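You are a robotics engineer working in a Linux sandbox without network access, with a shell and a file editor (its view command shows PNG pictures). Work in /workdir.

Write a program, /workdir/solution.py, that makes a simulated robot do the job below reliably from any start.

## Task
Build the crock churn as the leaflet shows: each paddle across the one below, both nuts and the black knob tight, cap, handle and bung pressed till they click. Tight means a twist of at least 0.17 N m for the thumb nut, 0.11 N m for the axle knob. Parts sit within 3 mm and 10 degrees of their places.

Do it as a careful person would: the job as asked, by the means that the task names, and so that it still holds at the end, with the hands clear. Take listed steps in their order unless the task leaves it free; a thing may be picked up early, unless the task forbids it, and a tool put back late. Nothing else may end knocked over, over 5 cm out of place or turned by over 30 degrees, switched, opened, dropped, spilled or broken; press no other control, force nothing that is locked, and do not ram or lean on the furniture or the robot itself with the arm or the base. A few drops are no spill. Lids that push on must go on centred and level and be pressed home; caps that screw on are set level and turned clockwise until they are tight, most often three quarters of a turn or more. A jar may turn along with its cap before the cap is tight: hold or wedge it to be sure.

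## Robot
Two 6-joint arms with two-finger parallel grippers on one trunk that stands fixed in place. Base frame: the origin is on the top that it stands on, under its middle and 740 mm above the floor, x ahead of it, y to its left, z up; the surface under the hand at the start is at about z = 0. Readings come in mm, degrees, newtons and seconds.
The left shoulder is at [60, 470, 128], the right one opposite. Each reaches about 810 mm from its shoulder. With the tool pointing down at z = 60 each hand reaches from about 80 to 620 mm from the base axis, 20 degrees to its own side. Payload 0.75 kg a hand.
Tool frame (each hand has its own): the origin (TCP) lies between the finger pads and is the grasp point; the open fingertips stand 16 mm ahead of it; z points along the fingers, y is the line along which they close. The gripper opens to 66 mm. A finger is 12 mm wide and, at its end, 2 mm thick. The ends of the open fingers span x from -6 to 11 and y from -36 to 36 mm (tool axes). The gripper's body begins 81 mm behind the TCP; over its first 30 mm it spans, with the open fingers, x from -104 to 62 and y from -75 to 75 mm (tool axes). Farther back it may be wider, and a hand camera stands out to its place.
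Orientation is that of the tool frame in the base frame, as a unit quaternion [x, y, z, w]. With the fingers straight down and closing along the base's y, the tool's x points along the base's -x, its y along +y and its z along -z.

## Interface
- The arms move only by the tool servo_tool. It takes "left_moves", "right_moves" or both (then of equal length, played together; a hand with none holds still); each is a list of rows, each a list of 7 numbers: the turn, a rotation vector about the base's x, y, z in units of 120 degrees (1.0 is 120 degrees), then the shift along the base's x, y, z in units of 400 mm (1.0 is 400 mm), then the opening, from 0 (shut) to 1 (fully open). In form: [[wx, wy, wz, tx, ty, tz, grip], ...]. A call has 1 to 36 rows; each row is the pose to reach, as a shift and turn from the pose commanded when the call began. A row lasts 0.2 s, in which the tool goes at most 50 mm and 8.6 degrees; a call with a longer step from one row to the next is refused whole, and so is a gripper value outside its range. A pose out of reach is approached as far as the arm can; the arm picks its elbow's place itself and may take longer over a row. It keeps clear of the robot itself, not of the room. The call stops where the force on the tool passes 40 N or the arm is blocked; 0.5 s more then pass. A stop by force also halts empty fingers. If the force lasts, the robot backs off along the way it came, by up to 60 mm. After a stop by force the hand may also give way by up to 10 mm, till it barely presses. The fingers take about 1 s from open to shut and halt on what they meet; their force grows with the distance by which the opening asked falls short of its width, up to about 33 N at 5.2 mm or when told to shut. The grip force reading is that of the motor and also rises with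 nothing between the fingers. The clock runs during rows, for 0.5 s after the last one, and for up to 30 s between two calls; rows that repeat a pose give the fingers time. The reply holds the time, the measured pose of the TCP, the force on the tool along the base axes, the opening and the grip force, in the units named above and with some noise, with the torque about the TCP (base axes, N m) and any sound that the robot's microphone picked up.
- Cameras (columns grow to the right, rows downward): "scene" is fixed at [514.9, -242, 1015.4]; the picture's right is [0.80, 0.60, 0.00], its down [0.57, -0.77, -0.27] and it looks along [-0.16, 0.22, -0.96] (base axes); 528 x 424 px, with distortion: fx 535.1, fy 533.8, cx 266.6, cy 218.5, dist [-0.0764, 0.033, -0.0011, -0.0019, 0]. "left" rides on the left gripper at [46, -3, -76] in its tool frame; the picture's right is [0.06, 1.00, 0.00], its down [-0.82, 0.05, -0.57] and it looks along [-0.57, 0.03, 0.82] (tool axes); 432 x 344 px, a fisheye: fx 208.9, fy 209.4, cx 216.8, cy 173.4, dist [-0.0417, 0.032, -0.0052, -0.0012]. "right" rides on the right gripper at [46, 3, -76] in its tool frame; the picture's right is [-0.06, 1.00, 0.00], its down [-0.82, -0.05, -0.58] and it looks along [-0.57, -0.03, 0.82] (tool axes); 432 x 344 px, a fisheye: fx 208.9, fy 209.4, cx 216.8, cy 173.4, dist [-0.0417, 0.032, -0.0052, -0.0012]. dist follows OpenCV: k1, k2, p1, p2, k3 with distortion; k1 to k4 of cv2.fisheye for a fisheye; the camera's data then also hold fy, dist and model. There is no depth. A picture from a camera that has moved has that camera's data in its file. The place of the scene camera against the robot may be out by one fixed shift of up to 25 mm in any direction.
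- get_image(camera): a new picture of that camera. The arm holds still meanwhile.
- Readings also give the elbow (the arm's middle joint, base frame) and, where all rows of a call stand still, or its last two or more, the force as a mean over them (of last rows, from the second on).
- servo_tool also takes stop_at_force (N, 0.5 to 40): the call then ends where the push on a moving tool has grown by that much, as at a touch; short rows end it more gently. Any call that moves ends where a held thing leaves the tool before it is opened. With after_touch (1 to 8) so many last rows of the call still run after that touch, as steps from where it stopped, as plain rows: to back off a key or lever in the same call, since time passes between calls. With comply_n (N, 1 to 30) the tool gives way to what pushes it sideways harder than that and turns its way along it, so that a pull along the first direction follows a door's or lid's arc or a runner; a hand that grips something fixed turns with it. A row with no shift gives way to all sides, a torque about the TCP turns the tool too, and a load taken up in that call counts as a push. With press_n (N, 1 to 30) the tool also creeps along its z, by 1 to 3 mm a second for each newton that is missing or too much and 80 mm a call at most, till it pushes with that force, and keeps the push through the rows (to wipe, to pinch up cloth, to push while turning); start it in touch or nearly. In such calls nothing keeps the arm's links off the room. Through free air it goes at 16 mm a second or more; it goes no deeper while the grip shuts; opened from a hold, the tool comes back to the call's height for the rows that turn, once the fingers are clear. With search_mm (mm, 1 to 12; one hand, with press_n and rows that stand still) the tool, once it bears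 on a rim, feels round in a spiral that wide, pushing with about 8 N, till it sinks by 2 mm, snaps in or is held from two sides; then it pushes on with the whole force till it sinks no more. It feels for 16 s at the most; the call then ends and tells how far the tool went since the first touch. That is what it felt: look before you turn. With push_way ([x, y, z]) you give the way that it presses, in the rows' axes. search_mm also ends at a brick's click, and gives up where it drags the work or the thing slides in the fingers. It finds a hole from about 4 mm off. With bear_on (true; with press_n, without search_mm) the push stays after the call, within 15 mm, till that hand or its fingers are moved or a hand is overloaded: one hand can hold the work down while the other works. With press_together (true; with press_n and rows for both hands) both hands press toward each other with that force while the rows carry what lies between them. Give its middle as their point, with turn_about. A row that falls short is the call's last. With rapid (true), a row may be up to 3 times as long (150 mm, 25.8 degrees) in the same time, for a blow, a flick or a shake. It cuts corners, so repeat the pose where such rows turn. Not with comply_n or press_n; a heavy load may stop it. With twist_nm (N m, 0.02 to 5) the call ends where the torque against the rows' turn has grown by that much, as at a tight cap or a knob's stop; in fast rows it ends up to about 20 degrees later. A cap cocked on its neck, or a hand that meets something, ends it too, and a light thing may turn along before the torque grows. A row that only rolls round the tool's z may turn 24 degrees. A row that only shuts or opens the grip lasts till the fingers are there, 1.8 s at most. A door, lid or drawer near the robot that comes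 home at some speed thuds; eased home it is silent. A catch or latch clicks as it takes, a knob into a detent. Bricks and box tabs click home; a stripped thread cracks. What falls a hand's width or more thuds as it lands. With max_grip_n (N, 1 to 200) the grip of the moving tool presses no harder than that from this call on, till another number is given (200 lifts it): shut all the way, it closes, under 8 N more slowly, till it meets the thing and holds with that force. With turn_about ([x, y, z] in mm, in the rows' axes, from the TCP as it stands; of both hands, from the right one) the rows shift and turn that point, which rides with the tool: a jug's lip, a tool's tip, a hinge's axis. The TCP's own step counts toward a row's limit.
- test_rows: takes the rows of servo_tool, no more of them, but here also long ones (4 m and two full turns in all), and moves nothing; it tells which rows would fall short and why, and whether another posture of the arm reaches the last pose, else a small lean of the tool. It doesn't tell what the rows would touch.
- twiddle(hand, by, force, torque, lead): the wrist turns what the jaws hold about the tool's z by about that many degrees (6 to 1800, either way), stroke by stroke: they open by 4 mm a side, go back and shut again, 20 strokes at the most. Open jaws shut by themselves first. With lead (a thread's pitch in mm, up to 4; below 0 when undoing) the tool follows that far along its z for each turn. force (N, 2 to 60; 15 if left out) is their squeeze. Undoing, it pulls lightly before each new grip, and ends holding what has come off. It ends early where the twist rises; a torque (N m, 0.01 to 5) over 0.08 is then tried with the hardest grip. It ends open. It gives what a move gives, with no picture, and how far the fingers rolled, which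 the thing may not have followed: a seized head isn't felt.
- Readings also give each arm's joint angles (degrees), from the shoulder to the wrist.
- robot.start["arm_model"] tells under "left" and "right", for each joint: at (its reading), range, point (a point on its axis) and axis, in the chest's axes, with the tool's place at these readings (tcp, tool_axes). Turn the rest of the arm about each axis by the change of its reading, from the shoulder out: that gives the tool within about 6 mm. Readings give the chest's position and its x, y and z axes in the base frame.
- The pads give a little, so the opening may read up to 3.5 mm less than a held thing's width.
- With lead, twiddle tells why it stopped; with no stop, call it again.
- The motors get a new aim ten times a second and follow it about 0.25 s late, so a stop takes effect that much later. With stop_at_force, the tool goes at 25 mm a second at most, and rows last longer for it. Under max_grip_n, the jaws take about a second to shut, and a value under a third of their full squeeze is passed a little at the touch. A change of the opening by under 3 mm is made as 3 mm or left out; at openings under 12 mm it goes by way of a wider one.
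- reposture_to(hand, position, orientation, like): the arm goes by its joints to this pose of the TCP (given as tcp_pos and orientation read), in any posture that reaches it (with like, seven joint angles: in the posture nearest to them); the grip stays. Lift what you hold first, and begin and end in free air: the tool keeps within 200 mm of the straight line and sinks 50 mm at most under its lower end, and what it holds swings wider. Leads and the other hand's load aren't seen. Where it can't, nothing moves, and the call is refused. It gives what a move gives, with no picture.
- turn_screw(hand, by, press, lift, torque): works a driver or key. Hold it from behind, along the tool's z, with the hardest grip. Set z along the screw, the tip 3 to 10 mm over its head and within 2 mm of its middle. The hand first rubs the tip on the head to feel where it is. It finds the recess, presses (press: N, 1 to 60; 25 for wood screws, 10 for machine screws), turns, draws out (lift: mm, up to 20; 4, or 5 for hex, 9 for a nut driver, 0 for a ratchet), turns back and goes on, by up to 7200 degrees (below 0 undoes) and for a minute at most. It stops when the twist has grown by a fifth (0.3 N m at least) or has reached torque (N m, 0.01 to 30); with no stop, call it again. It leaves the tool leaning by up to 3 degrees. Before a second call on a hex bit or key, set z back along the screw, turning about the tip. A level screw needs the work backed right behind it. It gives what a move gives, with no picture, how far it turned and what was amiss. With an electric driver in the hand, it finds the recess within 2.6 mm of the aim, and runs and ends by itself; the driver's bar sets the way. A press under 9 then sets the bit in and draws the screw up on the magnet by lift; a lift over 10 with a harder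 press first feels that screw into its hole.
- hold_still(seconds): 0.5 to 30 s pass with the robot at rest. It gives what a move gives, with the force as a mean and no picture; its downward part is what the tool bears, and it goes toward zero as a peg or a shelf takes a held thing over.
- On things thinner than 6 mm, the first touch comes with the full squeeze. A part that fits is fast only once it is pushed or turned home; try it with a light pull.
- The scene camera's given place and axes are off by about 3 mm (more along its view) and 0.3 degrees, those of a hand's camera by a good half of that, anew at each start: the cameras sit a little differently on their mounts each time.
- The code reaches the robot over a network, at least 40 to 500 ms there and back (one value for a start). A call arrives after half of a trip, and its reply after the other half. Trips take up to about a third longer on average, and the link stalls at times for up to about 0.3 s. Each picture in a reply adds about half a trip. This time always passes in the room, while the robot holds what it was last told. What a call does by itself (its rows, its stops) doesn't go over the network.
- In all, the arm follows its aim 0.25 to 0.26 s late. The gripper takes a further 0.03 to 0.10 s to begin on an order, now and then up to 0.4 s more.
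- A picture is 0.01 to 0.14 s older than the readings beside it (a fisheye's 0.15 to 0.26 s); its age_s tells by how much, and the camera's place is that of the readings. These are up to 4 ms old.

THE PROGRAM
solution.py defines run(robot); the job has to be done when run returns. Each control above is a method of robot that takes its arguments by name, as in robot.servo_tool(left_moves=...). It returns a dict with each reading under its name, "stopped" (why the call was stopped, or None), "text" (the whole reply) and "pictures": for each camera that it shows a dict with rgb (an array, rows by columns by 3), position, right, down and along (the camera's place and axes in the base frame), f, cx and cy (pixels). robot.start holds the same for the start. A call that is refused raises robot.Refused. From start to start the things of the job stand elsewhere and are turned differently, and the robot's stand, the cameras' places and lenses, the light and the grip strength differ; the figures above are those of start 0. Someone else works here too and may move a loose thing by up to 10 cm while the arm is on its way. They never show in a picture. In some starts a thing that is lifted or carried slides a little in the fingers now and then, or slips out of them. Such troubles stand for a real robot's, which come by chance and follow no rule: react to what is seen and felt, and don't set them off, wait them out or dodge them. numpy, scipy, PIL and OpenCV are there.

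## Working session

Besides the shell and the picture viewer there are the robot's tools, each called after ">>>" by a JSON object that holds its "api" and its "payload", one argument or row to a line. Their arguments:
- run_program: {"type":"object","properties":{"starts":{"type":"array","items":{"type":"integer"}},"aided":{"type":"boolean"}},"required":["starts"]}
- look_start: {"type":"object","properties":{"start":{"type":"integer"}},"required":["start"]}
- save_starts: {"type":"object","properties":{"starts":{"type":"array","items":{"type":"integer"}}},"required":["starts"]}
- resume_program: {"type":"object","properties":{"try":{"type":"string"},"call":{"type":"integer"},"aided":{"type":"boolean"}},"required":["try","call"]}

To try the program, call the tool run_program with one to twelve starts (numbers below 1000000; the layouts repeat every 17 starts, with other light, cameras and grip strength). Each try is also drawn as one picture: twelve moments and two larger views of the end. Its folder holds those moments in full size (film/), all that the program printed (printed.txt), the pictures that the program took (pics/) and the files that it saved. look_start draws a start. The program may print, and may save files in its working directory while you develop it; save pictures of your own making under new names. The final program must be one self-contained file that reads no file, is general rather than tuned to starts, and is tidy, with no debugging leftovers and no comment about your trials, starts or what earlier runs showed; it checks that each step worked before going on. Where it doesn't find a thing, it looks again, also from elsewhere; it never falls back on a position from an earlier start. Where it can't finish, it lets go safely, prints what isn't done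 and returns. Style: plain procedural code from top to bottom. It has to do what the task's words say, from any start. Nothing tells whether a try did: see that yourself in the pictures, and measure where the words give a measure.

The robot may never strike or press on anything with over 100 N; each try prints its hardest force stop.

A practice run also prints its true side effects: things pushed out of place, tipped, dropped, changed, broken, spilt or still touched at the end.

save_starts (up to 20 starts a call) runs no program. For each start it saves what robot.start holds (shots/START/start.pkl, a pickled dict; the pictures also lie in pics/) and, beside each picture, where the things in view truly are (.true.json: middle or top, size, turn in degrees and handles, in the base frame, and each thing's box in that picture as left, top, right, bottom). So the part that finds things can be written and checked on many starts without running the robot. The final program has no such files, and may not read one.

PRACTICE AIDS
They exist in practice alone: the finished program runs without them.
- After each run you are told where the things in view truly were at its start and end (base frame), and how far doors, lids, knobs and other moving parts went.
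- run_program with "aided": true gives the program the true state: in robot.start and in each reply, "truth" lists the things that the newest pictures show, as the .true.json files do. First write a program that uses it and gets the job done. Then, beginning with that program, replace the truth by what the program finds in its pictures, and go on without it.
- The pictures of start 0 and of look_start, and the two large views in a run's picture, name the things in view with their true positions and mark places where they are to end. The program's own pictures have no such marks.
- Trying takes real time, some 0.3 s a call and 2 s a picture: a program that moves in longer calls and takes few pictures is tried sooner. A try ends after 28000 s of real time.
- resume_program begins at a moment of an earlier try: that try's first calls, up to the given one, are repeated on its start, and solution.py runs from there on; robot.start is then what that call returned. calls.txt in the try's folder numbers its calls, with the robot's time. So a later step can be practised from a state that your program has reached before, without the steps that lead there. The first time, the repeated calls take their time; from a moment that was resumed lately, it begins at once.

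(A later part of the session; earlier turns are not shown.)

```bash
cd /workdir; cat src/70_build.py; cat dev/e14.py
```

```text
# ---------------------------------------------------------------- putting the parts together

PLAY = dict(crock=np.array([.5, .5, .1, .001, .001, .008]), shaft=np.array([.3, .3, .3, .02, .02, .05]),
            wheel=np.array([.5, .5, .3, .01, .01, .1]))        # how far these may shift within the churn


def new_job(how, name, on, rel, entry, clear, lean=18, falls=(0,), twist=0.):
    """A part's seat is at rel on another. It meets its seat's mouth entry above that, and is free of all at clear."""
    return dict(locals(), costs={})


def seat(job):
    return where(part(job['on'])) @ job['rel']


def over(thing, job, height):
    """The tool's pose with the held thing so high over its seat."""
    return seat(job) @ flat(z=height, yaw=job['turn']) @ inv(thing['pose'])


def height_of(thing, job):
    return (inv(seat(job)) @ where(thing))[2, 3]


def plan_way(thing, job):
    """Straight to its seat if that is easy enough, else by way of a better spot."""
    direct = plan_direct(thing, where(thing), job)
    relay = plan_relay(thing, job) if direct['cost'] > 60 else direct
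    way = relay if relay['cost'] < direct['cost'] else direct
    if np.isinf(way['cost']):
        raise Trouble('no hand can bring the %s to its place' % thing['name'])
    return way


def fetch(thing, job):
    """Get the thing into a hand that can put it in."""
    for _ in range(3):
        way = plan_way(thing, job)
        take_up(thing, way)
        if 'spot' not in way:
            return job.update(turn=way['turn'], fall=way['fall'])
        cost, spot = plan_spot(thing, job, way['hand'], thing['pose'])
        set_down(thing, spot if np.isfinite(cost) else way['spot'])
    raise Trouble('no hand can bring the %s to its place' % thing['name'])


def see_built(view, thing, spread):
    T, score = measure(view, thing, spread, learn=False)
    if score > GOOD:
        thing['pose'] = inv(base()) @ T
    return score


def sight(thing, job, radius=0):
    view, on = look(thing['hand']), part(job['on'])
    see_held(view, thing, SLIP / 2)
    see_landmark(view, radius)
    if on is not S['landmark']:
        see_built(view, on, PLAY[job['on']])


def hover(thing, job):
    """Hold the thing just over its seat's mouth."""
    settle(thing['hand'], over(thing, job, job['entry']), thing['pose'][:3, 3], job['clear'] - job['entry'] + 8)


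def bring(thing, job):
    loosen(1.5)
    travel(thing['hand'], over(thing, job, max(job['clear'] + 28, 122 - seat(job)[2, 3])))
    sight(thing, job, 20)
    hover(thing, job)
    sight(thing, job)
    hover(thing, job)


def touch(thing, job, dx, dy):
    """Lower the thing at its seat's mouth, so far aside along the tool's axes. Gives the height at which it stops."""
    hand = thing['hand']
    dip(hand, pose(tool(hand)[:3, :3] @ (dx, dy, 0)) @ over(thing, job, job['entry']), thing['pose'][:3, 3], -7, free=False)
    return height_of(thing, job)


def back_off(thing, job):
    dip(thing['hand'], over(thing, job, job['entry']), thing['pose'][:3, 3], job['clear'] - job['entry'] + 10, 5)


def engage(thing, job, level):
    """Get the thing past the mouth of its seat, down to that level; where it stands on the rim, look and try beside."""
    for dx, dy in ((0, 0), (0, 0), (1.1, 0), (-1.1, 0), (0, 1.1), (0, -1.1), (0, 0), (2, 0), (-2, 0)):
        if touch(thing, job, dx, dy) < level:
            return
        back_off(thing, job)
        sight(thing, job)
        hover(thing, job)
    raise Trouble('the %s does not go on' % thing['name'])


def release(thing, job):
    hand = thing['hand']
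    let_go(thing, 'built', seat(job) @ flat(yaw=job['turn']), thing['shape']['width'] + 8)
    go(hand, raised(tool(hand), job['clear'] - job['fall'] + 20), 12, learn=False)


def slide_on(thing, job):
    bring(thing, job)
    engage(thing, job, job['entry'] - 3)
    T = tool(thing['hand'])
    go(thing['hand'], raised(T, (job['fall'] or -3) - height_of(thing, job)), 5, learn=False)
    release(thing, job)


def roll(hand, by, step=22):
    """Roll the tool by so many degrees, clockwise from behind. Gives the torque that its motor ends with."""
    arm, n = S[hand], int(abs(by) / step) + 1
    axis = chain(hand, arm['aim'])[3][:, 2]
    rows = [[*(axis * by / 120 * (i + 1) / n).tolist(), 0, 0, 0, arm['grip']] for i in range(n)]
    reply = note(S['robot'].servo_tool(**{hand + '_moves': rows}))
    arm['aim'] = arm['aim'] + np.eye(6)[5] * np.radians(by)
    if fell_short(reply):
        lose_aim(hand)
    return -np.array(reply[hand + '_wrist_torque']) @ axis


def wind_back(hand):
    """Roll the open fingers back as far as they go. Gives what the wrist's own friction reads on the way."""
    by = -155 - np.degrees(S[hand]['aim'][5])
    n = int(abs(by) / 109) + 1
    return [-roll(hand, by / n) for _ in range(n) if by < -10]


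def straddle(thing, job):
    """Set the open fingers evenly round a part that sits on its thread."""
    hand = thing['hand']
    if S[hand]['lost']:
        go(hand, raised(tool(hand), 35), 9)
        reposture(hand, S[hand]['q'])
    loosen(1.5)
    view = look(hand)
    see_landmark(view)
    if see_built(view, thing, np.array([1.5, 1.5, 1.5, .02, .02, .01])) < GOOD:
        raise Trouble('the %s is not on its thread' % thing['name'])
    T = pose(np.r_[where(thing)[:2, 3], seat(job)[2, 3] + 20.5], about(2, yaw_of(tool(hand))) @ about(0, np.pi))
    off = apart(tool(hand), T)
    if norm(off[:2]) > 4 or abs(off[2]) > 3.2 or norm(off[3:]) > np.radians(2.2):
        go(hand, raised(tool(hand), max(18 - off[2], 1)), 9, learn=False)
        settle(hand, T, PINCH, 10)
        dip(hand, T, PINCH)
    elif norm(off[:2]) > .9:
        dip(hand, T, PINCH, 7)
        dip(hand, T, PINCH)


def spin(hand, friction):
    """One quick stroke with a light grip; false if it met resistance."""
    set_jaws(hand, 0, max_grip_n=11)
    gap = S[hand]['gap']
    for _ in range(4):
        if roll(hand, 76) - friction > .13 or abs(S[hand]['gap'] - gap + .7) > 1.6 or S[hand]['lost']:
            return False
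    return True


def tighten(hand, twist, friction):
    """One stroke in small steps with a firm grip; true once the twist is reached."""
    set_jaws(hand, 0, max_grip_n=22)
    felt, hard = [0, 0], 0
    while S[hand]['aim'][5] < 2.6 and not S[hand]['lost'] and hard < 12:
        felt.append(roll(hand, 3 if felt[-1] > .075 else 11) - friction)
        hard += felt[-1] > .1
        if min(felt[-2:]) > twist or felt[-1] > twist + .07:
            return True
    return False


def screw_on(thing, job):
    hand, gap = thing['hand'], thing['shape']['width'] + 12
    bring(thing, job)
    rim = touch(thing, job, 0, 3)
    back_off(thing, job)
    sight(thing, job)
    engage(thing, job, rim - 1.1)
    let_go(thing, 'built', seat(job) @ flat(z=height_of(thing, job)), gap)
    friction, free, tight = [], True, False
    for _ in range(16):
        friction += wind_back(hand)
        straddle(thing, job)
        if free and height_of(thing, job) > 2:
            free = spin(hand, np.median(friction or [.14]))
        else:
            free, tight = True, tighten(hand, job['twist'], np.median(friction))
        set_jaws(hand, gap, max_grip_n=200)
        if tight:
            break
    go(hand, raised(tool(hand), 30), 10, learn=False)
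    if not tight:
        raise Trouble('the %s does not get tight' % thing['name'])


def bear_down(hand, force):
    """Lead shoulder and elbow so that the tool bears straight down with about that force; the wrist keeps its aim."""
    arm = S[hand]
    lever = np.array([chain(hand, arm['q'] + e)[2][2] - chain(hand, arm['q'])[2][2] for e in np.eye(6)[1:3] * 1e-5]) / 1e-2
    aim = arm['aim'].copy()
    aim[1:3] = arm['q'][1:3] + arm['lag'][1:3, 0] - force * lever / STIFFNESS
    return send(hand, spaced(hand, list(np.linspace(arm['aim'], aim, 5)[1:])) + [aim] * 2)


def press(hand, most):
    """Bear down ever harder, till it clicks or the force reads most."""
    for force in range(4, 60, 3):
        reply = bear_down(hand, force)
        if S['clicked'] or reply['stopped'] or reply[hand + '_wrist_force'][2] > most or force > most:
            break
    bear_down(hand, 0)


def press_on(thing, job):
    """Set the thing in and press it home; the harder part of that with the shut fingertips on its top."""
    hand = thing['hand']
    bring(thing, job)
    S['clicked'] = False
    engage(thing, job, job['entry'] + (9 if thing['name'] == 'bung' else -3))
    dip(hand, over(thing, job, 0), thing['pose'][:3, 3], -2, free=False)
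    press(hand, 9)
    height = max(height_of(thing, job), 0)
    release(thing, job)
    if not S['clicked']:
        set_jaws(hand, 0)
        see_landmark(look(hand))
        T = pose(apply(seat(job), (0, 0, thing['shape']['top'] + height)), about(2, yaw_of(tool(hand))) @ about(0, np.pi)) @ pose(-TIP)
        settle(hand, T, TIP, 10)
        dip(hand, T, TIP, -4, free=False)
        press(hand, 33)
        go(hand, raised(T, 25), 10, learn=False)
    if not S['clicked']:
        raise Trouble('the %s does not click' % thing['name'])


def inspect(thing, hand):
    """Look at a part of the churn from close above."""
    view = look_at(apply(where(thing), thing['shape']['top'] * UP), [hand])
    loosen(1.5)
    see_landmark(view, 8)
    return view


def cover(plate):
    """From now on the plate stands for the churn; find the studs and the shaft against it."""
    shaft = part('shaft')
    shaft['pose'] = flat(z=shaft['pose'][2, 3], yaw=yaw_of(shaft['pose']))
    S['landmark'] = plate
    view = inspect(shaft, plate['hand'])
    see_built(view, part('crock'), 2 * PLAY['crock'])
    see_turn(view, shaft)


def see_turn(view, thing):
    """Measure how a part that is free to turn stands in the churn."""
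    spread, W = np.array([.4, .4, .3, .003, .003, .2]), where(thing)
    guesses = [W @ flat(yaw=a) for a in np.radians(np.arange(0, thing['shape']['period'], 15))]
    tries = [measure(view, dict(thing, pose=inv(base()) @ T), spread, learn=False) for T in guesses]
    T, score = max(tries, key=lambda t: t[1])
    if score > GOOD:
        thing['pose'] = inv(base()) @ T
    return score


def mesh_on(thing, job):
    """Slide the wheel on; where its teeth stand on the pinion's, rock it till it sinks."""
    hand = thing['hand']
    bring(thing, job)
    engage(thing, job, job['entry'] - 3)
    go(hand, raised(tool(hand), -3 - height_of(thing, job)), 4, learn=False)
    for by in (6, -12, 18, -24, 30, -36, 42):
        if height_of(thing, job) < 5:
            break
        roll(hand, by, 4)
    go(hand, over(thing, job, -3), 3, learn=False)
    release(thing, job)


def check(thing, job):
    """Make sure that a part sits in its place."""
    if thing['name'] == 'plate':
        return cover(thing)
    score = see_built(inspect(thing, thing['hand']), thing, np.array([1, 1, 2.5, .01, .01, .1]))
    return score, apart(seat(job) @ flat(yaw=job['turn']), where(thing))


def jobs():
    return ([new_job(slide_on, 'shaft', 'crock', flat(z=8), 14, 14)]
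            + [new_job(slide_on, 'paddle', 'shaft', flat(z=19.5 + 13 * i, yaw=i * np.pi / 2), 78.5 - 13 * i, 88.5 - 13 * i, 6,
                       range(0, 41, 5)) for i in range(4)]
            + [new_job(slide_on, 'plate', 'crock', flat(z=84.5), 20, 32)]
            + [new_job(screw_on, 'nut', 'crock', flat(x, 0, 95), 8, 9, 0, twist=.22) for x in (-70, 70)]
            + [new_job(slide_on, 'pinion', 'shaft', flat(z=86), 12, 22, 6),
               new_job(press_on, 'cap', 'shaft', flat(z=98), 10, 10, 6),
               new_job(mesh_on, 'wheel', 'plate', flat(0, 45.5, 10), 21, 31, 6),
               new_job(screw_on, 'knob', 'plate', flat(0, 45.5, 31), 10, 10, 0, twist=.16),
               new_job(press_on, 'handle', 'wheel', flat(0, 23.7, 8), 12.5, 26, 6),
               new_job(press_on, 'bung', 'plate', flat(0, -37.1, 12), 9.6, 9.6, 6)])
def refresh():
    for h in HANDS: park(h)
    look('scene'); T=LOG[-1][2]['truth']; c=[t for t in T if t['name']=='churn crock'][0]
    for name in set(t['name'] for t in S['things'] if t['state']=='lying'):
        mine=[t for t in S['things'] if t['name']==name and t['state']=='lying']
        true=[t for t in T if NAMES.get(t['name'])==name and norm(np.array(t['centre'][:2])-c['centre'][:2])>85]
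        print('REFRESH',name,[(t['centre'],t['yaw'],t['tilt'],t['foot_top_z']) for t in true])
        for th,t in zip(mine,true):
            th['pose']=flat(*t['centre'][:2],t['foot_top_z'][0]-10,np.radians(t['yaw']))
            if t['tilt']>15 and not (name=='paddle' and t['tilt']>165): th['state']='fixed'
        for th in mine[len(true):]: th['state']='gone'
def run(robot):
    begin(robot)
    if S['done']==0:
        for h in HANDS:
            see_landmark(look_at(apply(base(),(0,0,84)),[h]),25)
        see_landmark(look('scene'),30)
        for P in ((145,50),(175,-105),(300,-105),(270,30),(-240,-115),(-240,30))[:LOOKS]:
            try: look_at(apply(base(),(*P,10)))
            except Trouble: print('no look',P)
        checkpoint('survey')
    for n,job in enumerate(jobs()):
        if n<S['done'] or n>=LAST: continue
        for attempt in range(2):
            c=[t for t in S['things'] if t['name']==job['name'] and t['state']=='lying']
            if not c: print('NOTHING for',job['name']); break
            thing=min(c,key=lambda t:norm((where(t)-seat(job))[:2,3]))
            print('-----',n,job['name'])
            try:
                fetch(thing,job); job['how'](thing,job); check(thing,job); break
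            except Exception:
                print(traceback.format_exc()); print('LAST',extra(S['reply']))
                try:
                    hand=min(HANDS,key=lambda h:tool(h)[2,3]); look(hand); print('TRUTH',truths(job['name']))
                    if thing['state']=='held':
                        if S[hand]['gap']>3 and norm((where(thing)-seat(job))[:2,3])<15:
                            go(hand,over(thing,job,job['clear']+25),8); set_down(thing,plan_spot(thing,job,hand,thing['pose'])[1])
                        else: S[hand]['held']=None; thing['state']='lying'; thing['pose']=flat(600,600)
                    set_jaws(hand,max(S[hand]['gap'],thing['shape']['width']+10),max_grip_n=200); go(hand,raised(tool(hand),45),12); refresh()
                except Exception: print(traceback.format_exc()); dump(); return
                if thing['state']=='built': break
        if thing['state']!='built' and n in (0,5): break
        S['done']=n+1; checkpoint(job['name'])
    for h in HANDS: park(h)
    look('scene'); dump()
LOOKS=0; LAST=99
```

```bash
cd /workdir; cat src/20_vision.py src/30_shapes.py src/40_world.py
```

```text
# ---------------------------------------------------------------- pictures and edge fits

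def pose(p=(0, 0, 0), R=np.eye(3)):
    T = np.eye(4)
    T[:3, :3], T[:3, 3] = R, p
    return T


def flat(x=0., y=0., z=0., yaw=0.):
    return pose((x, y, z), about(2, yaw))


def apply(T, P):
    return np.asarray(P, float) @ T[:3, :3].T + T[:3, 3]


def yaw_of(T):
    return np.arctan2(T[1, 0], T[0, 0])


def nudged(T, d):
    """T shifted by d[:3] and turned by d[3:], both in its own axes."""
    return T @ pose(d[:3], turn(d[3:]))


def apart(A, B):
    """The nudge that takes A to B."""
    D = inv(A) @ B
    return np.r_[D[:3, 3], rotvec(D[:3, :3])]


def camera_pose(pic):
    return pose(pic['position'], Rotation.from_matrix(np.column_stack([pic['right'], pic['down'], pic['along']])).as_matrix())


def pixels(view, X):
    """Pixels of points given in the camera's axes."""
    k, x, y, z = view['dist'], X[..., 0], X[..., 1], X[..., 2]
    if view['model'] == 'fisheye':
        r = np.hypot(x, y) + 1e-9
        t = np.arctan2(r, z)
        t2 = t * t
        s = t * (1 + t2 * (k[0] + t2 * (k[1] + t2 * (k[2] + t2 * k[3])))) / r
        a, b = x * s, y * s
    else:
        x, y = x / z, y / z
        r = x * x + y * y
        s = 1 + r * (k[0] + r * (k[1] + r * k[4]))
        a, b = x * s + 2 * k[2] * x * y + k[3] * (r + 2 * x * x), y * s + k[2] * (r + 2 * y * y) + 2 * k[3] * x * y
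    return np.stack([view['f'] * a + view['cx'], view['fy'] * b + view['cy']], -1)


def sample(image, uv, how=cv2.INTER_LINEAR):
    uv = np.asarray(uv, np.float32)
    if uv.ndim == 2:
        return sample(image, uv[None], how)[0] if len(uv) else np.zeros((0,) + image.shape[2:])
    return cv2.remap(image, uv[..., 0], uv[..., 1], how)


def as_view(pic):
    """A picture with a mask of where the lens shows anything."""
    lit = cv2.blur(pic['rgb'].max(2), (5, 5)) > 6
    v, u = np.indices(lit.shape)
    out = np.hypot(u - pic['cx'], v - pic['cy'])
    clear = (out < np.percentile(out[lit], 99.5) - 4) | (pic['model'] != 'fisheye')
    clear[:4] = clear[-4:] = clear[:, :4] = clear[:, -4:] = False
    return dict(pic, image=pic['rgb'].astype(np.float32), clear=clear.astype(np.uint8))


def finger_lines(gap, side):
    """Corners of a finger's outline as its camera sees it: outer ridge, tip, inner edge."""
    return np.array([(15.7, 17.7, -20), (8.5, 2.3, 16), (8.5, 0, 16), (-1.15, 0, 16), (-18.5, 4.9, -30)]) * (1, side, 1) + (
        0, side * gap / 2, 0)


def hide_fingers(view, mount, gap):
    for side in (-1, 1):
        c = finger_lines(gap, side)
        c = np.vstack([c[0] + (8, side * 70, -12), c[0] + (8, side * 3, -12), c, c[4] + (c[4] - c[3]) * .9])
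        uv = pixels(view, apply(inv(mount), np.vstack([np.linspace(a, b, 6) for a, b in zip(c, c[1:])])))
        far = view['cx'] + side * 400
        uv = np.vstack([(far, uv[0, 1]), uv, (uv[-1, 0], 400), (far, 400)]).round().astype(np.int32)
        cv2.fillPoly(view['clear'], [uv], 0)
        cv2.polylines(view['clear'], [uv], True, 0, 5)


def rod(r, z0, z1, x=0., y=0., bore=0.):
    return dict(at=np.array([x, y]), r=r, z=(z0, z1), bore=bore)


def block(hx, hy, z0, z1, x=0., y=0.):
    return dict(at=np.array([x, y]), half=np.array([hx, hy]), z=(z0, z1))


def ring(r, z, x=0., y=0.):
    """Edge points of a level circle: place and tangent."""
    a = np.linspace(0, 2 * np.pi, int(8 + 2.2 * r), endpoint=False)
    return np.column_stack([x + r * np.cos(a), y + r * np.sin(a), z + 0 * a, -np.sin(a), np.cos(a), 0 * a])


def stroke(a, b):
    a, b = np.array(a, float), np.array(b, float)
    n = max(1, int(norm(b - a) / 2.6))
    return np.column_stack([a + np.outer((np.arange(n) + .5) / n, b - a), np.tile((b - a) / norm(b - a), (n, 1))])


def frame(hx, hy, z, x=0., y=0.):
    c = [(x + i * hx, y + j * hy, z) for i, j in ((-1, -1), (1, -1), (1, 1), (-1, 1))]
    return np.vstack([stroke(c[i - 1], c[i]) for i in range(4)])


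def shaded(solids, P, eye):
    """Which of the points P the solids hide from the eye."""
    D, out = eye - P + 1e-9, np.zeros(len(P), bool)
    for s in solids:
        ends = (np.array([s['z'][0] + .15, s['z'][1] - .15])[:, None] - P[:, 2]) / D[:, 2]
        t0, t1 = np.maximum(ends.min(0), 0), np.minimum(ends.max(0), 1)
        p, d = P[:, :2] - s['at'], D[:, :2]
        if 'r' in s:
            nearest = np.clip(-(p * d).sum(1) / (d * d).sum(1), t0, t1)
            far = [np.hypot(*(p + t[:, None] * d).T) for t in (nearest, t0, t1)]
            out |= (t0 < t1) & (far[0] < s['r'] - .15) & (np.maximum(far[1], far[2]) > s['bore'] + .15 * (s['bore'] > 0))
        else:
            ends = (np.array([-1, 1])[:, None, None] * (s['half'] - .15) - p) / d
            out |= np.maximum(t0, ends.min(0).max(1)) < np.minimum(t1, ends.max(0).min(1))
    return out


def outline(shape, eye):
    """The edges of a shape that can be seen from the eye, given in the shape's own axes."""
    edges = list(shape.get('marks', []))
    for s in shape['solids']:
        (x, y), (z0, z1) = s['at'], s['z']
        if 'r' in s:
            edges += [ring(s['r'], z, x, y) for z in s['z']] + ([ring(s['bore'], z1, x, y)] if s['bore'] else [])
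            d = eye[:2] - s['at']
            sides = [np.arctan2(d[1], d[0]) + i * np.arccos(s['r'] / norm(d)) for i in (-1, 1) if norm(d) > 1.2 * s['r']]
            corners = [s['at'] + s['r'] * np.array([np.cos(a), np.sin(a)]) for a in sides]
        else:
            edges += [frame(*s['half'], z, x, y) for z in s['z']]
            corners = [s['at'] + s['half'] * (i, j) for i in (-1, 1) for j in (-1, 1)]
        edges += [stroke((*c, z0), (*c, z1))[1::2] for c in corners]
    E = np.vstack(edges)
    return E[~shaded(shape['solids'] + shape.get('unseen', []), E[:, :3], eye)]


def seen_edges(view, shape, T, others=()):
    """Edge points of a shape at T (camera axes) that nothing hides, with their pixels and normals in the picture."""
    E = outline(shape, inv(T)[:3, 3])
    for other, U in others:
        E = E[~shaded(other['solids'] + other.get('unseen', []), apply(inv(U) @ T, E[:, :3]), inv(U)[:3, 3])]
    uv = pixels(view, apply(T, E[:, :3]))
    along = pixels(view, apply(T, E[:, :3] + .1 * E[:, 3:])) - uv
    normal = along[:, ::-1] * (1, -1) / (np.linalg.norm(along, axis=1)[:, None] + 1e-12)
    ok = sample(view['clear'], uv, cv2.INTER_NEAREST) > 0
    return E[ok, :3], uv[ok], normal[ok]


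def nearest_edges(view, uv, normal, reach):
    """How far along each normal the picture's edge lies, and how strong it is."""
    s = np.arange(-np.ceil(reach) - 1, np.ceil(reach) + 1.1, .5)
    line = uv[:, None] + s[:, None] * normal[:, None]
    side = .8 * normal[:, None, ::-1] * (1, -1)
    profile = sum(sample(view['image'], line + i * side, cv2.INTER_CUBIC) for i in (-1, 0, 1)) / 3
    g = np.linalg.norm(profile[:, 2:] - profile[:, :-2], axis=2)
    peak = (g[:, 1:-1] >= g[:, :-2]) & (g[:, 1:-1] > g[:, 2:])
    worth = np.where(peak, np.sqrt(g[:, 1:-1]) * np.exp(-.5 * (s[2:-2] / reach) ** 2), 0)
    i, k = worth.argmax(1) + 1, np.arange(len(uv))
    a, b, c = g[k, i - 1], g[k, i], g[k, i + 1]
    return s[i + 1] + .25 * np.clip((a - c) / (a - 2 * b + c - 1e-9), -2, 2), b * (worth.max(1) > 0)


def fit(view, shape, T, spread, others=(), reaches=(4, 3, 2, 1.5, 1.2), prior=None):
    """Fit a shape to the picture from T (camera axes). spread is how far it may be from the prior pose, per
    axis of nudged. Gives the pose, what the picture tells about it, and the share of its edges that were met."""
    prior = T if prior is None else prior
    stiff = np.diag(1 / np.square(spread)) if np.ndim(spread) == 1 else inv(spread)
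    for reach in reaches:
        P, uv, normal = seen_edges(view, shape, T, others)
        if len(P) < 8:
            return T, np.zeros((6, 6)), 0.
        off, strength = nearest_edges(view, uv, normal, reach)
        J = np.column_stack([((pixels(view, apply(nudged(T, d), P)) - uv) * normal).sum(1) / 1e-3 for d in np.eye(6) * 1e-3])
        d, back = np.zeros(6), apart(T, prior)
        for _ in range(6):
            w = np.clip((strength - 5) / 25, 0, 1) / (1 + ((off - J @ d) / (.25 * reach)) ** 2) / .5 ** 2
            told = J.T @ (J * w[:, None])
            d = np.linalg.solve(told + stiff, J.T @ (w * off) + stiff @ back)
        T = nudged(T, d)
    met = np.clip((strength - 5) / 10, 0, 1) * np.exp(-.5 * ((off - J @ d) / .6) ** 2)
    return T, told, float(met.sum() / (len(met) + 5))


def ortho(view, C, centre, half, step):
    """The picture laid on the level plane through centre, and where it is clear. Rows run along y."""
    g = np.arange(-half, half + 1) * step
    X = apply(inv(C), centre + np.stack([*np.meshgrid(g, g), np.zeros((len(g), len(g)))], -1))
    uv = pixels(view, X)
    return sample(view['image'], uv), sample(view['clear'], uv, cv2.INTER_NEAREST) * (X[..., 2] > 0)


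def search(view, C, shape, guess, radius, yaws, most=3):
    """The likeliest places of an upright shape within radius of the guess, by the run of its edges."""
    eye, centre = C[:3, 3], guess[:3, 3] + shape['face'] * UP
    grain = norm(eye - centre) / view['f']
    step = max(.8 * grain, shape['size'] / 45)
    kernels = []
    for yaw in yaws:
        T = flat(*guess[:3, 3], yaw)
        E = outline(shape, apply(inv(T), eye))
        a, b = [(eye + (P - eye) * (centre[2] - eye[2]) / (P[:, 2:] - eye[2]) - centre)[:, :2] / step
                for P in (apply(T, E[:, :3]), apply(T, E[:, :3] + E[:, 3:]))]
        kernels.append((a.round().astype(int), np.round(np.arctan2(*(b - a).T[::-1]) * 12 / np.pi).astype(int) % 12))
    n, rim = int(radius / step) + 1, max(np.abs(k[0]).max() for k in kernels)
    image, clear = ortho(view, C, centre, n + rim, step)
    gx, gy = [cv2.Sobel(image, cv2.CV_32F, *d) * grain / step / 8 for d in ((1, 0), (0, 1))]
    c, s = (gy * gy - gx * gx).sum(2), -2 * (gx * gy).sum(2)
    runs = [np.sqrt(np.maximum(c * np.cos(a) + s * np.sin(a) - .5 * np.hypot(c, s), 0) * 2) for a in np.arange(12) * np.pi / 6]
    runs = [np.where(clear, g / (g + 10), .2).astype(np.float32) for g in runs]
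    score = np.array([sum(runs[k][rim + y:rim + y + 2 * n + 1, rim + x:rim + x + 2 * n + 1] for (x, y), k in zip(*kernel))
                      / len(kernel[1]) for kernel in kernels])
    best, found = score.max(0), []
    for _ in range(most):
        y, x = np.unravel_index(best.argmax(), best.shape)
        if best[y, x] > 0:
            found.append((float(best[y, x]), flat(*(guess[:3, 3] + step * np.array([x - n, y - n, 0])),
                                                  yaws[score[:, y, x].argmax()])))
        cv2.circle(best, (int(x), int(y)), int(10 / step) + 1, 0, -1)
    return found


# ---------------------------------------------------------------- the things, in mm, each standing on z = 0
# solids and marks give edges, unseen only hides them, bulk is what the hand must keep off; period is the turn after
# which the thing looks the same; width, floor and jaws tell how it is gripped: how wide it is there, how low the
# fingertips may go, and along which of its directions (degrees) the jaws may close.

ANY = range(0, 360, 15)
LUGS = [stroke((s * x0, y0, 84), (s * x1, y1, 84)) for s in (-1, 1)
        for x0, y0, x1, y1 in ((79.7, -9.8, 79.7, 9.8), (60, -9.8, 79.7, -9.8), (60, 9.8, 79.7, 9.8))]
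BLADES = [block(16.2, 2.8, 0, 11.6, x) for x in (-27.3, 27.3)]
SHAPES = dict(
    crock=dict(solids=[rod(2.2, 84, 104, x) for x in (-70, 70)],
               marks=[ring(58.3, 84), ring(49.8, 84), ring(10.8, 22.5), ring(4, 22.5)] + LUGS,
               unseen=[rod(57.5, 0, 83.5, bore=50.5)] + [block(10, 9.3, 76, 83.5, x) for x in (-69, 69)],
               face=84, size=80, period=180),
    shaft=dict(solids=[rod(8.8, 15, 18), block(5, 5, 18, 98), rod(2.7, 98, 108)], bulk=[rod(9, 0, 18), rod(7.1, 18, 98), rod(2.7, 98, 108)],
               face=55, size=9, top=108, period=90, width=10, floor=76, jaws=(0, 90, 180, 270)),
    paddle=dict(solids=[rod(12, 0, 12.4)] + BLADES, marks=[frame(5.2, 5.2, 12.4)],
                face=12, size=44, top=12.4, period=180, width=24, floor=0, jaws=np.arange(0, 360, 7.5), beside=BLADES),
    plate=dict(solids=[block(83, 59, 0, 9.7), rod(12.9, 9.7, 21.4, 0, -37.1, 9.25), rod(4.5, 9.7, 31, 0, 45.5), rod(2.1, 31, 40.8, 0, 45.5)],
               marks=[ring(7.65, 9.7), ring(3.55, 9.7, -70), ring(3.55, 9.7, 70)],
               face=10, size=100, top=21.4, period=360, width=26, floor=10, at=(0, -37.1), jaws=[a for a in ANY if 45 <= a % 180 <= 135]),
    nut=dict(solids=[rod(12.1, 2.3, 11.8)], marks=[ring(3.3, 11.8)], face=12, size=12, period=0, width=24.5, top=12, floor=0, jaws=ANY),
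    pinion=dict(solids=[], marks=[ring(9.6, 11.6), frame(5.3, 5.3, 11.6)], bulk=[rod(15, 0, 12)],
                face=12, size=15, top=12, period=180, width=28, floor=0, jaws=range(0, 360, 36)),
    cap=dict(solids=[rod(8.6, 0, 10)], marks=[ring(7.7, 13.7)], unseen=[rod(7.5, 10, 13.5)],
             face=13, size=9, top=14, period=0, width=17.5, floor=0, jaws=ANY),
    wheel=dict(solids=[rod(10.8, 7.8, 21.8, bore=5.45), rod(2.7, 7.8, 20.4, 0, 23.7)], marks=[ring(29.25, 7.8)],
               bulk=[rod(35, 0, 8), rod(11, 8, 22), rod(3, 8, 21, 0, 23.7)],
               face=8, size=35, top=22, period=360, width=21.6, floor=8, jaws=ANY, beside=[rod(7, 8, 21, 0, 23.7)]),
    knob=dict(solids=[rod(11.9, .5, 11.9)], face=12, size=12, period=0, width=24, top=12, floor=0, jaws=ANY),
    handle=dict(solids=[rod(7.8, 0, 38)], marks=[ring(8.3, 48.5)], unseen=[rod(9, 41, 47)], bulk=[rod(9.5, 0, 50)],
                face=25, size=9.5, top=50, period=0, width=18, floor=24, jaws=ANY),
    bung=dict(solids=[rod(7.9, 0, 9.6), rod(11.9, 9.6, 19)], marks=[ring(10, 21)], unseen=[rod(9.8, 19, 20.8)],
              face=19, size=12, top=21, period=0, width=24, floor=10, jaws=ANY),
    leaflet=dict(solids=[], bulk=[dict(block(210, 96.5, 0, 265), slope=1.45)], face=130, size=230, period=360),
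    socket=dict(solids=[rod(14, 0, 14)], size=14), rack=dict(solids=[block(60, 59, -12, 0)], size=84))
FINGERS = dict(solids=[], marks=[stroke(c[i], c[i + 1]) for c in (finger_lines(66, -1), finger_lines(66, 1)) for i in (0, 2, 3)])


# ---------------------------------------------------------------- where arms, cameras and things truly are
# One Kalman filter holds, for each arm, 6 joint offsets and 3 sags; then 6 errors of the scene camera; then the
# churn's x, y and yaw, and the height of the board.

SLOT = dict(left=0, right=9, scene=18, churn=24)
LOOSE = np.array([4, 4, .3, .003, .003, .12])          # how far a lying thing may be from where it was last seen
FIXED = np.array([.1, .1, .15, .002, .002, .002])
GOOD = .42                                             # share of its edges that a thing must show


def start_filter(start):
    arm = np.radians([.6, .9, .7, 2.5, 2, 3, .9, .7, .7])
    S['x'] = np.r_[np.zeros(27), 10.]
    S['cov'] = np.diag(np.r_[arm, arm, 14, 14, 14, .006, .006, .006, 50, 50, .3, 1.5] ** 2)
    for hand in HANDS:
        pic = start['pictures'][hand]
        given = inv(pose(*read_pose(start, hand))) @ camera_pose(pic)
        T, _, score = fit(as_view(pic), FINGERS, inv(given), np.array([1.5, 1.5, 2, .002, .002, .002]), reaches=(8, 6, 4, 3, 2, 1.5))
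        S[hand].update(mount=inv(T) if score > .6 else given, last_look=S[hand]['q'])


def flex(hand, q, x=None):
    """True joint angles less the read ones."""
    x = (S['x'] if x is None else x)[SLOT[hand]:]
    a, b, c = np.cos([q[1], q[2] - q[1], q[2] - q[1] + q[4]])
    return x[:6] + np.array([0, -x[6] * (.6 * a + .35 * b + .08 * c), x[7] * (.8 * b + .2 * c), 0, x[8] * c, 0])


def tool(hand, q=None, x=None):
    q = S[hand]['q'] if q is None else q
    return pose(*chain(hand, q + flex(hand, q, x))[2:])


def reading_for(hand, T):
    """The joint readings at which the tool truly is at T."""
    q = joints(hand, T[:3, 3], T[:3, :3])
    return q - flex(hand, q - flex(hand, q))


def camera(view, x=None):
    x, name = S['x'] if x is None else x, view['name']
    if name == 'scene':
        return nudged(camera_pose(view), x[SLOT['scene']:SLOT['churn']])
    return tool(name, view['q'], x) @ S[name]['mount']


def base(x=None):
    x, y, yaw, z = (S['x'] if x is None else x)[SLOT['churn']:]
    return flat(x, y, z, yaw)


def board(x=None):
    return flat(z=base(x)[2, 3])


def loosen(mm):
    """The crock stands loose: allow for its having been pushed so far."""
    i = SLOT['churn'] + np.arange(3)
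    S['cov'][i, i] += np.square([mm, mm, mm / 70])


def look(name):
    view = dict(as_view(S['robot'].get_image(camera=name)['pictures'][name]), name=name)
    if name != 'scene':
        arm, i = S[name], SLOT[name] + np.arange(6)
        hide_fingers(view, arm['mount'], arm['gap'] + 1.5 * bool(arm['held']))
        S['cov'][i, i] += (.002 * min(np.abs(arm['q'] - arm['last_look'])[:5].max(), .5) * np.array([.5, .5, .7, 1, 1, 1])) ** 2
        view['q'] = arm['last_look'] = arm['q']
    return view


def part(name, k=0):
    return [t for t in S['things'] if t['name'] == name][k]


def where(thing, x=None):
    """A thing's pose: in a hand, on the churn, or lying on the board."""
    if thing['state'] == 'held':
        return tool(thing['hand'], x=x) @ thing['pose']
    return (base(x) if thing['state'] == 'built' else board(x)) @ thing['pose']


def hiders(view, but):
    C = inv(camera(view))
    return [(t['shape'], C @ where(t)) for t in S['things'] if t['shape'] is not but['shape'] and t['state'] in ('held', 'built')]


def measure(view, thing, spread, guess=None, learn=True, shape=None, **how):
    """Fit a thing where it is expected, within spread, and let the filter learn from it. Gives its pose and a score."""
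    x, P = S['x'], S['cov']
    T0 = inv(camera(view)) @ where(thing)
    J = np.column_stack([apart(T0, inv(camera(view, x + e)) @ where(thing, x + e)) / 1e-5 for e in np.eye(len(x)) * 1e-5])
    cov = J @ P @ J.T + np.diag(np.square(spread))
    T, told, score = fit(view, shape or thing['shape'], T0 if guess is None else inv(camera(view)) @ guess, cov,
                         hiders(view, thing), prior=T0, **how)
    if learn and score > GOOD:
        gain = P @ J.T @ inv(cov)
        S['x'] = x + gain @ apart(T0, T)
        P = P - gain @ (cov - inv(told + inv(cov))) @ gain.T
        S['cov'] = (P + P.T) / 2
    return camera(view) @ T, score


def yaws_near(shape, yaw, span):
    """The turns worth trying for a shape, within span degrees of yaw."""
    span = min(span, shape['period'] / 2)
    return yaw + np.radians(np.linspace(-span, span, 2 * int(span / min(170 / shape['size'], 12)) + 1))


def see_landmark(view, radius=0):
    """Measure the crock, or the plate once it covers it."""
    mark = S['landmark']
    guesses = [None]
    if radius:
        W = where(mark)
        guesses = [T for _, T in search(view, camera(view), mark['shape'], W, radius, yaws_near(mark['shape'], yaw_of(W), 8), 2)]
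        guesses = sorted(guesses + [None], key=lambda T: -measure(view, mark, FIXED, T, learn=False)[1])
    return measure(view, mark, FIXED, guesses[0])[1]


def see_lying(view, thing, radius, span):
    """Find a lying thing again within radius and span (degrees) of where it was; true if it was found."""
    W, shape, was = where(thing), thing['shape'], thing['pose']
    tries = []
    for _, T in search(view, camera(view), shape, W, radius, yaws_near(shape, yaw_of(W), span)):
        thing['pose'] = flat(T[0, 3], T[1, 3], was[2, 3], yaw_of(T))
        tries.append((measure(view, thing, LOOSE, learn=False)[1], thing['pose']))
    score, thing['pose'] = max(tries + [(0, was)], key=lambda t: t[0])
    if score < GOOD:
        thing['pose'] = was
        return False
    T, score = measure(view, thing, LOOSE)
    thing['pose'] = flat(T[0, 3], T[1, 3], was[2, 3], yaw_of(T))
    thing['score'] = score
    return True


def see_held(view, thing, spread):
    """Measure how a thing sits in the fingers. spread is given along the tool's axes."""
    arm, G = S[thing['hand']], thing['pose']
    eye = inv(tool(thing['hand'], view['q'])) @ camera(view)
    pinch = G[:3, :3].T @ (PINCH - G[:3, 3])
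    A = np.kron(np.eye(2), G[:3, :3].T)
    A[:3, 3:] = np.cross(pinch, G[:3, :3]).T
    T, _, score = fit(view, thing['shape'], inv(eye) @ G, A @ np.diag(np.square(spread)) @ A.T, reaches=(6, 4, 3, 2, 1.5, 1.2))
    if score > GOOD:
        thing['pose'] = eye @ T
    return score
```

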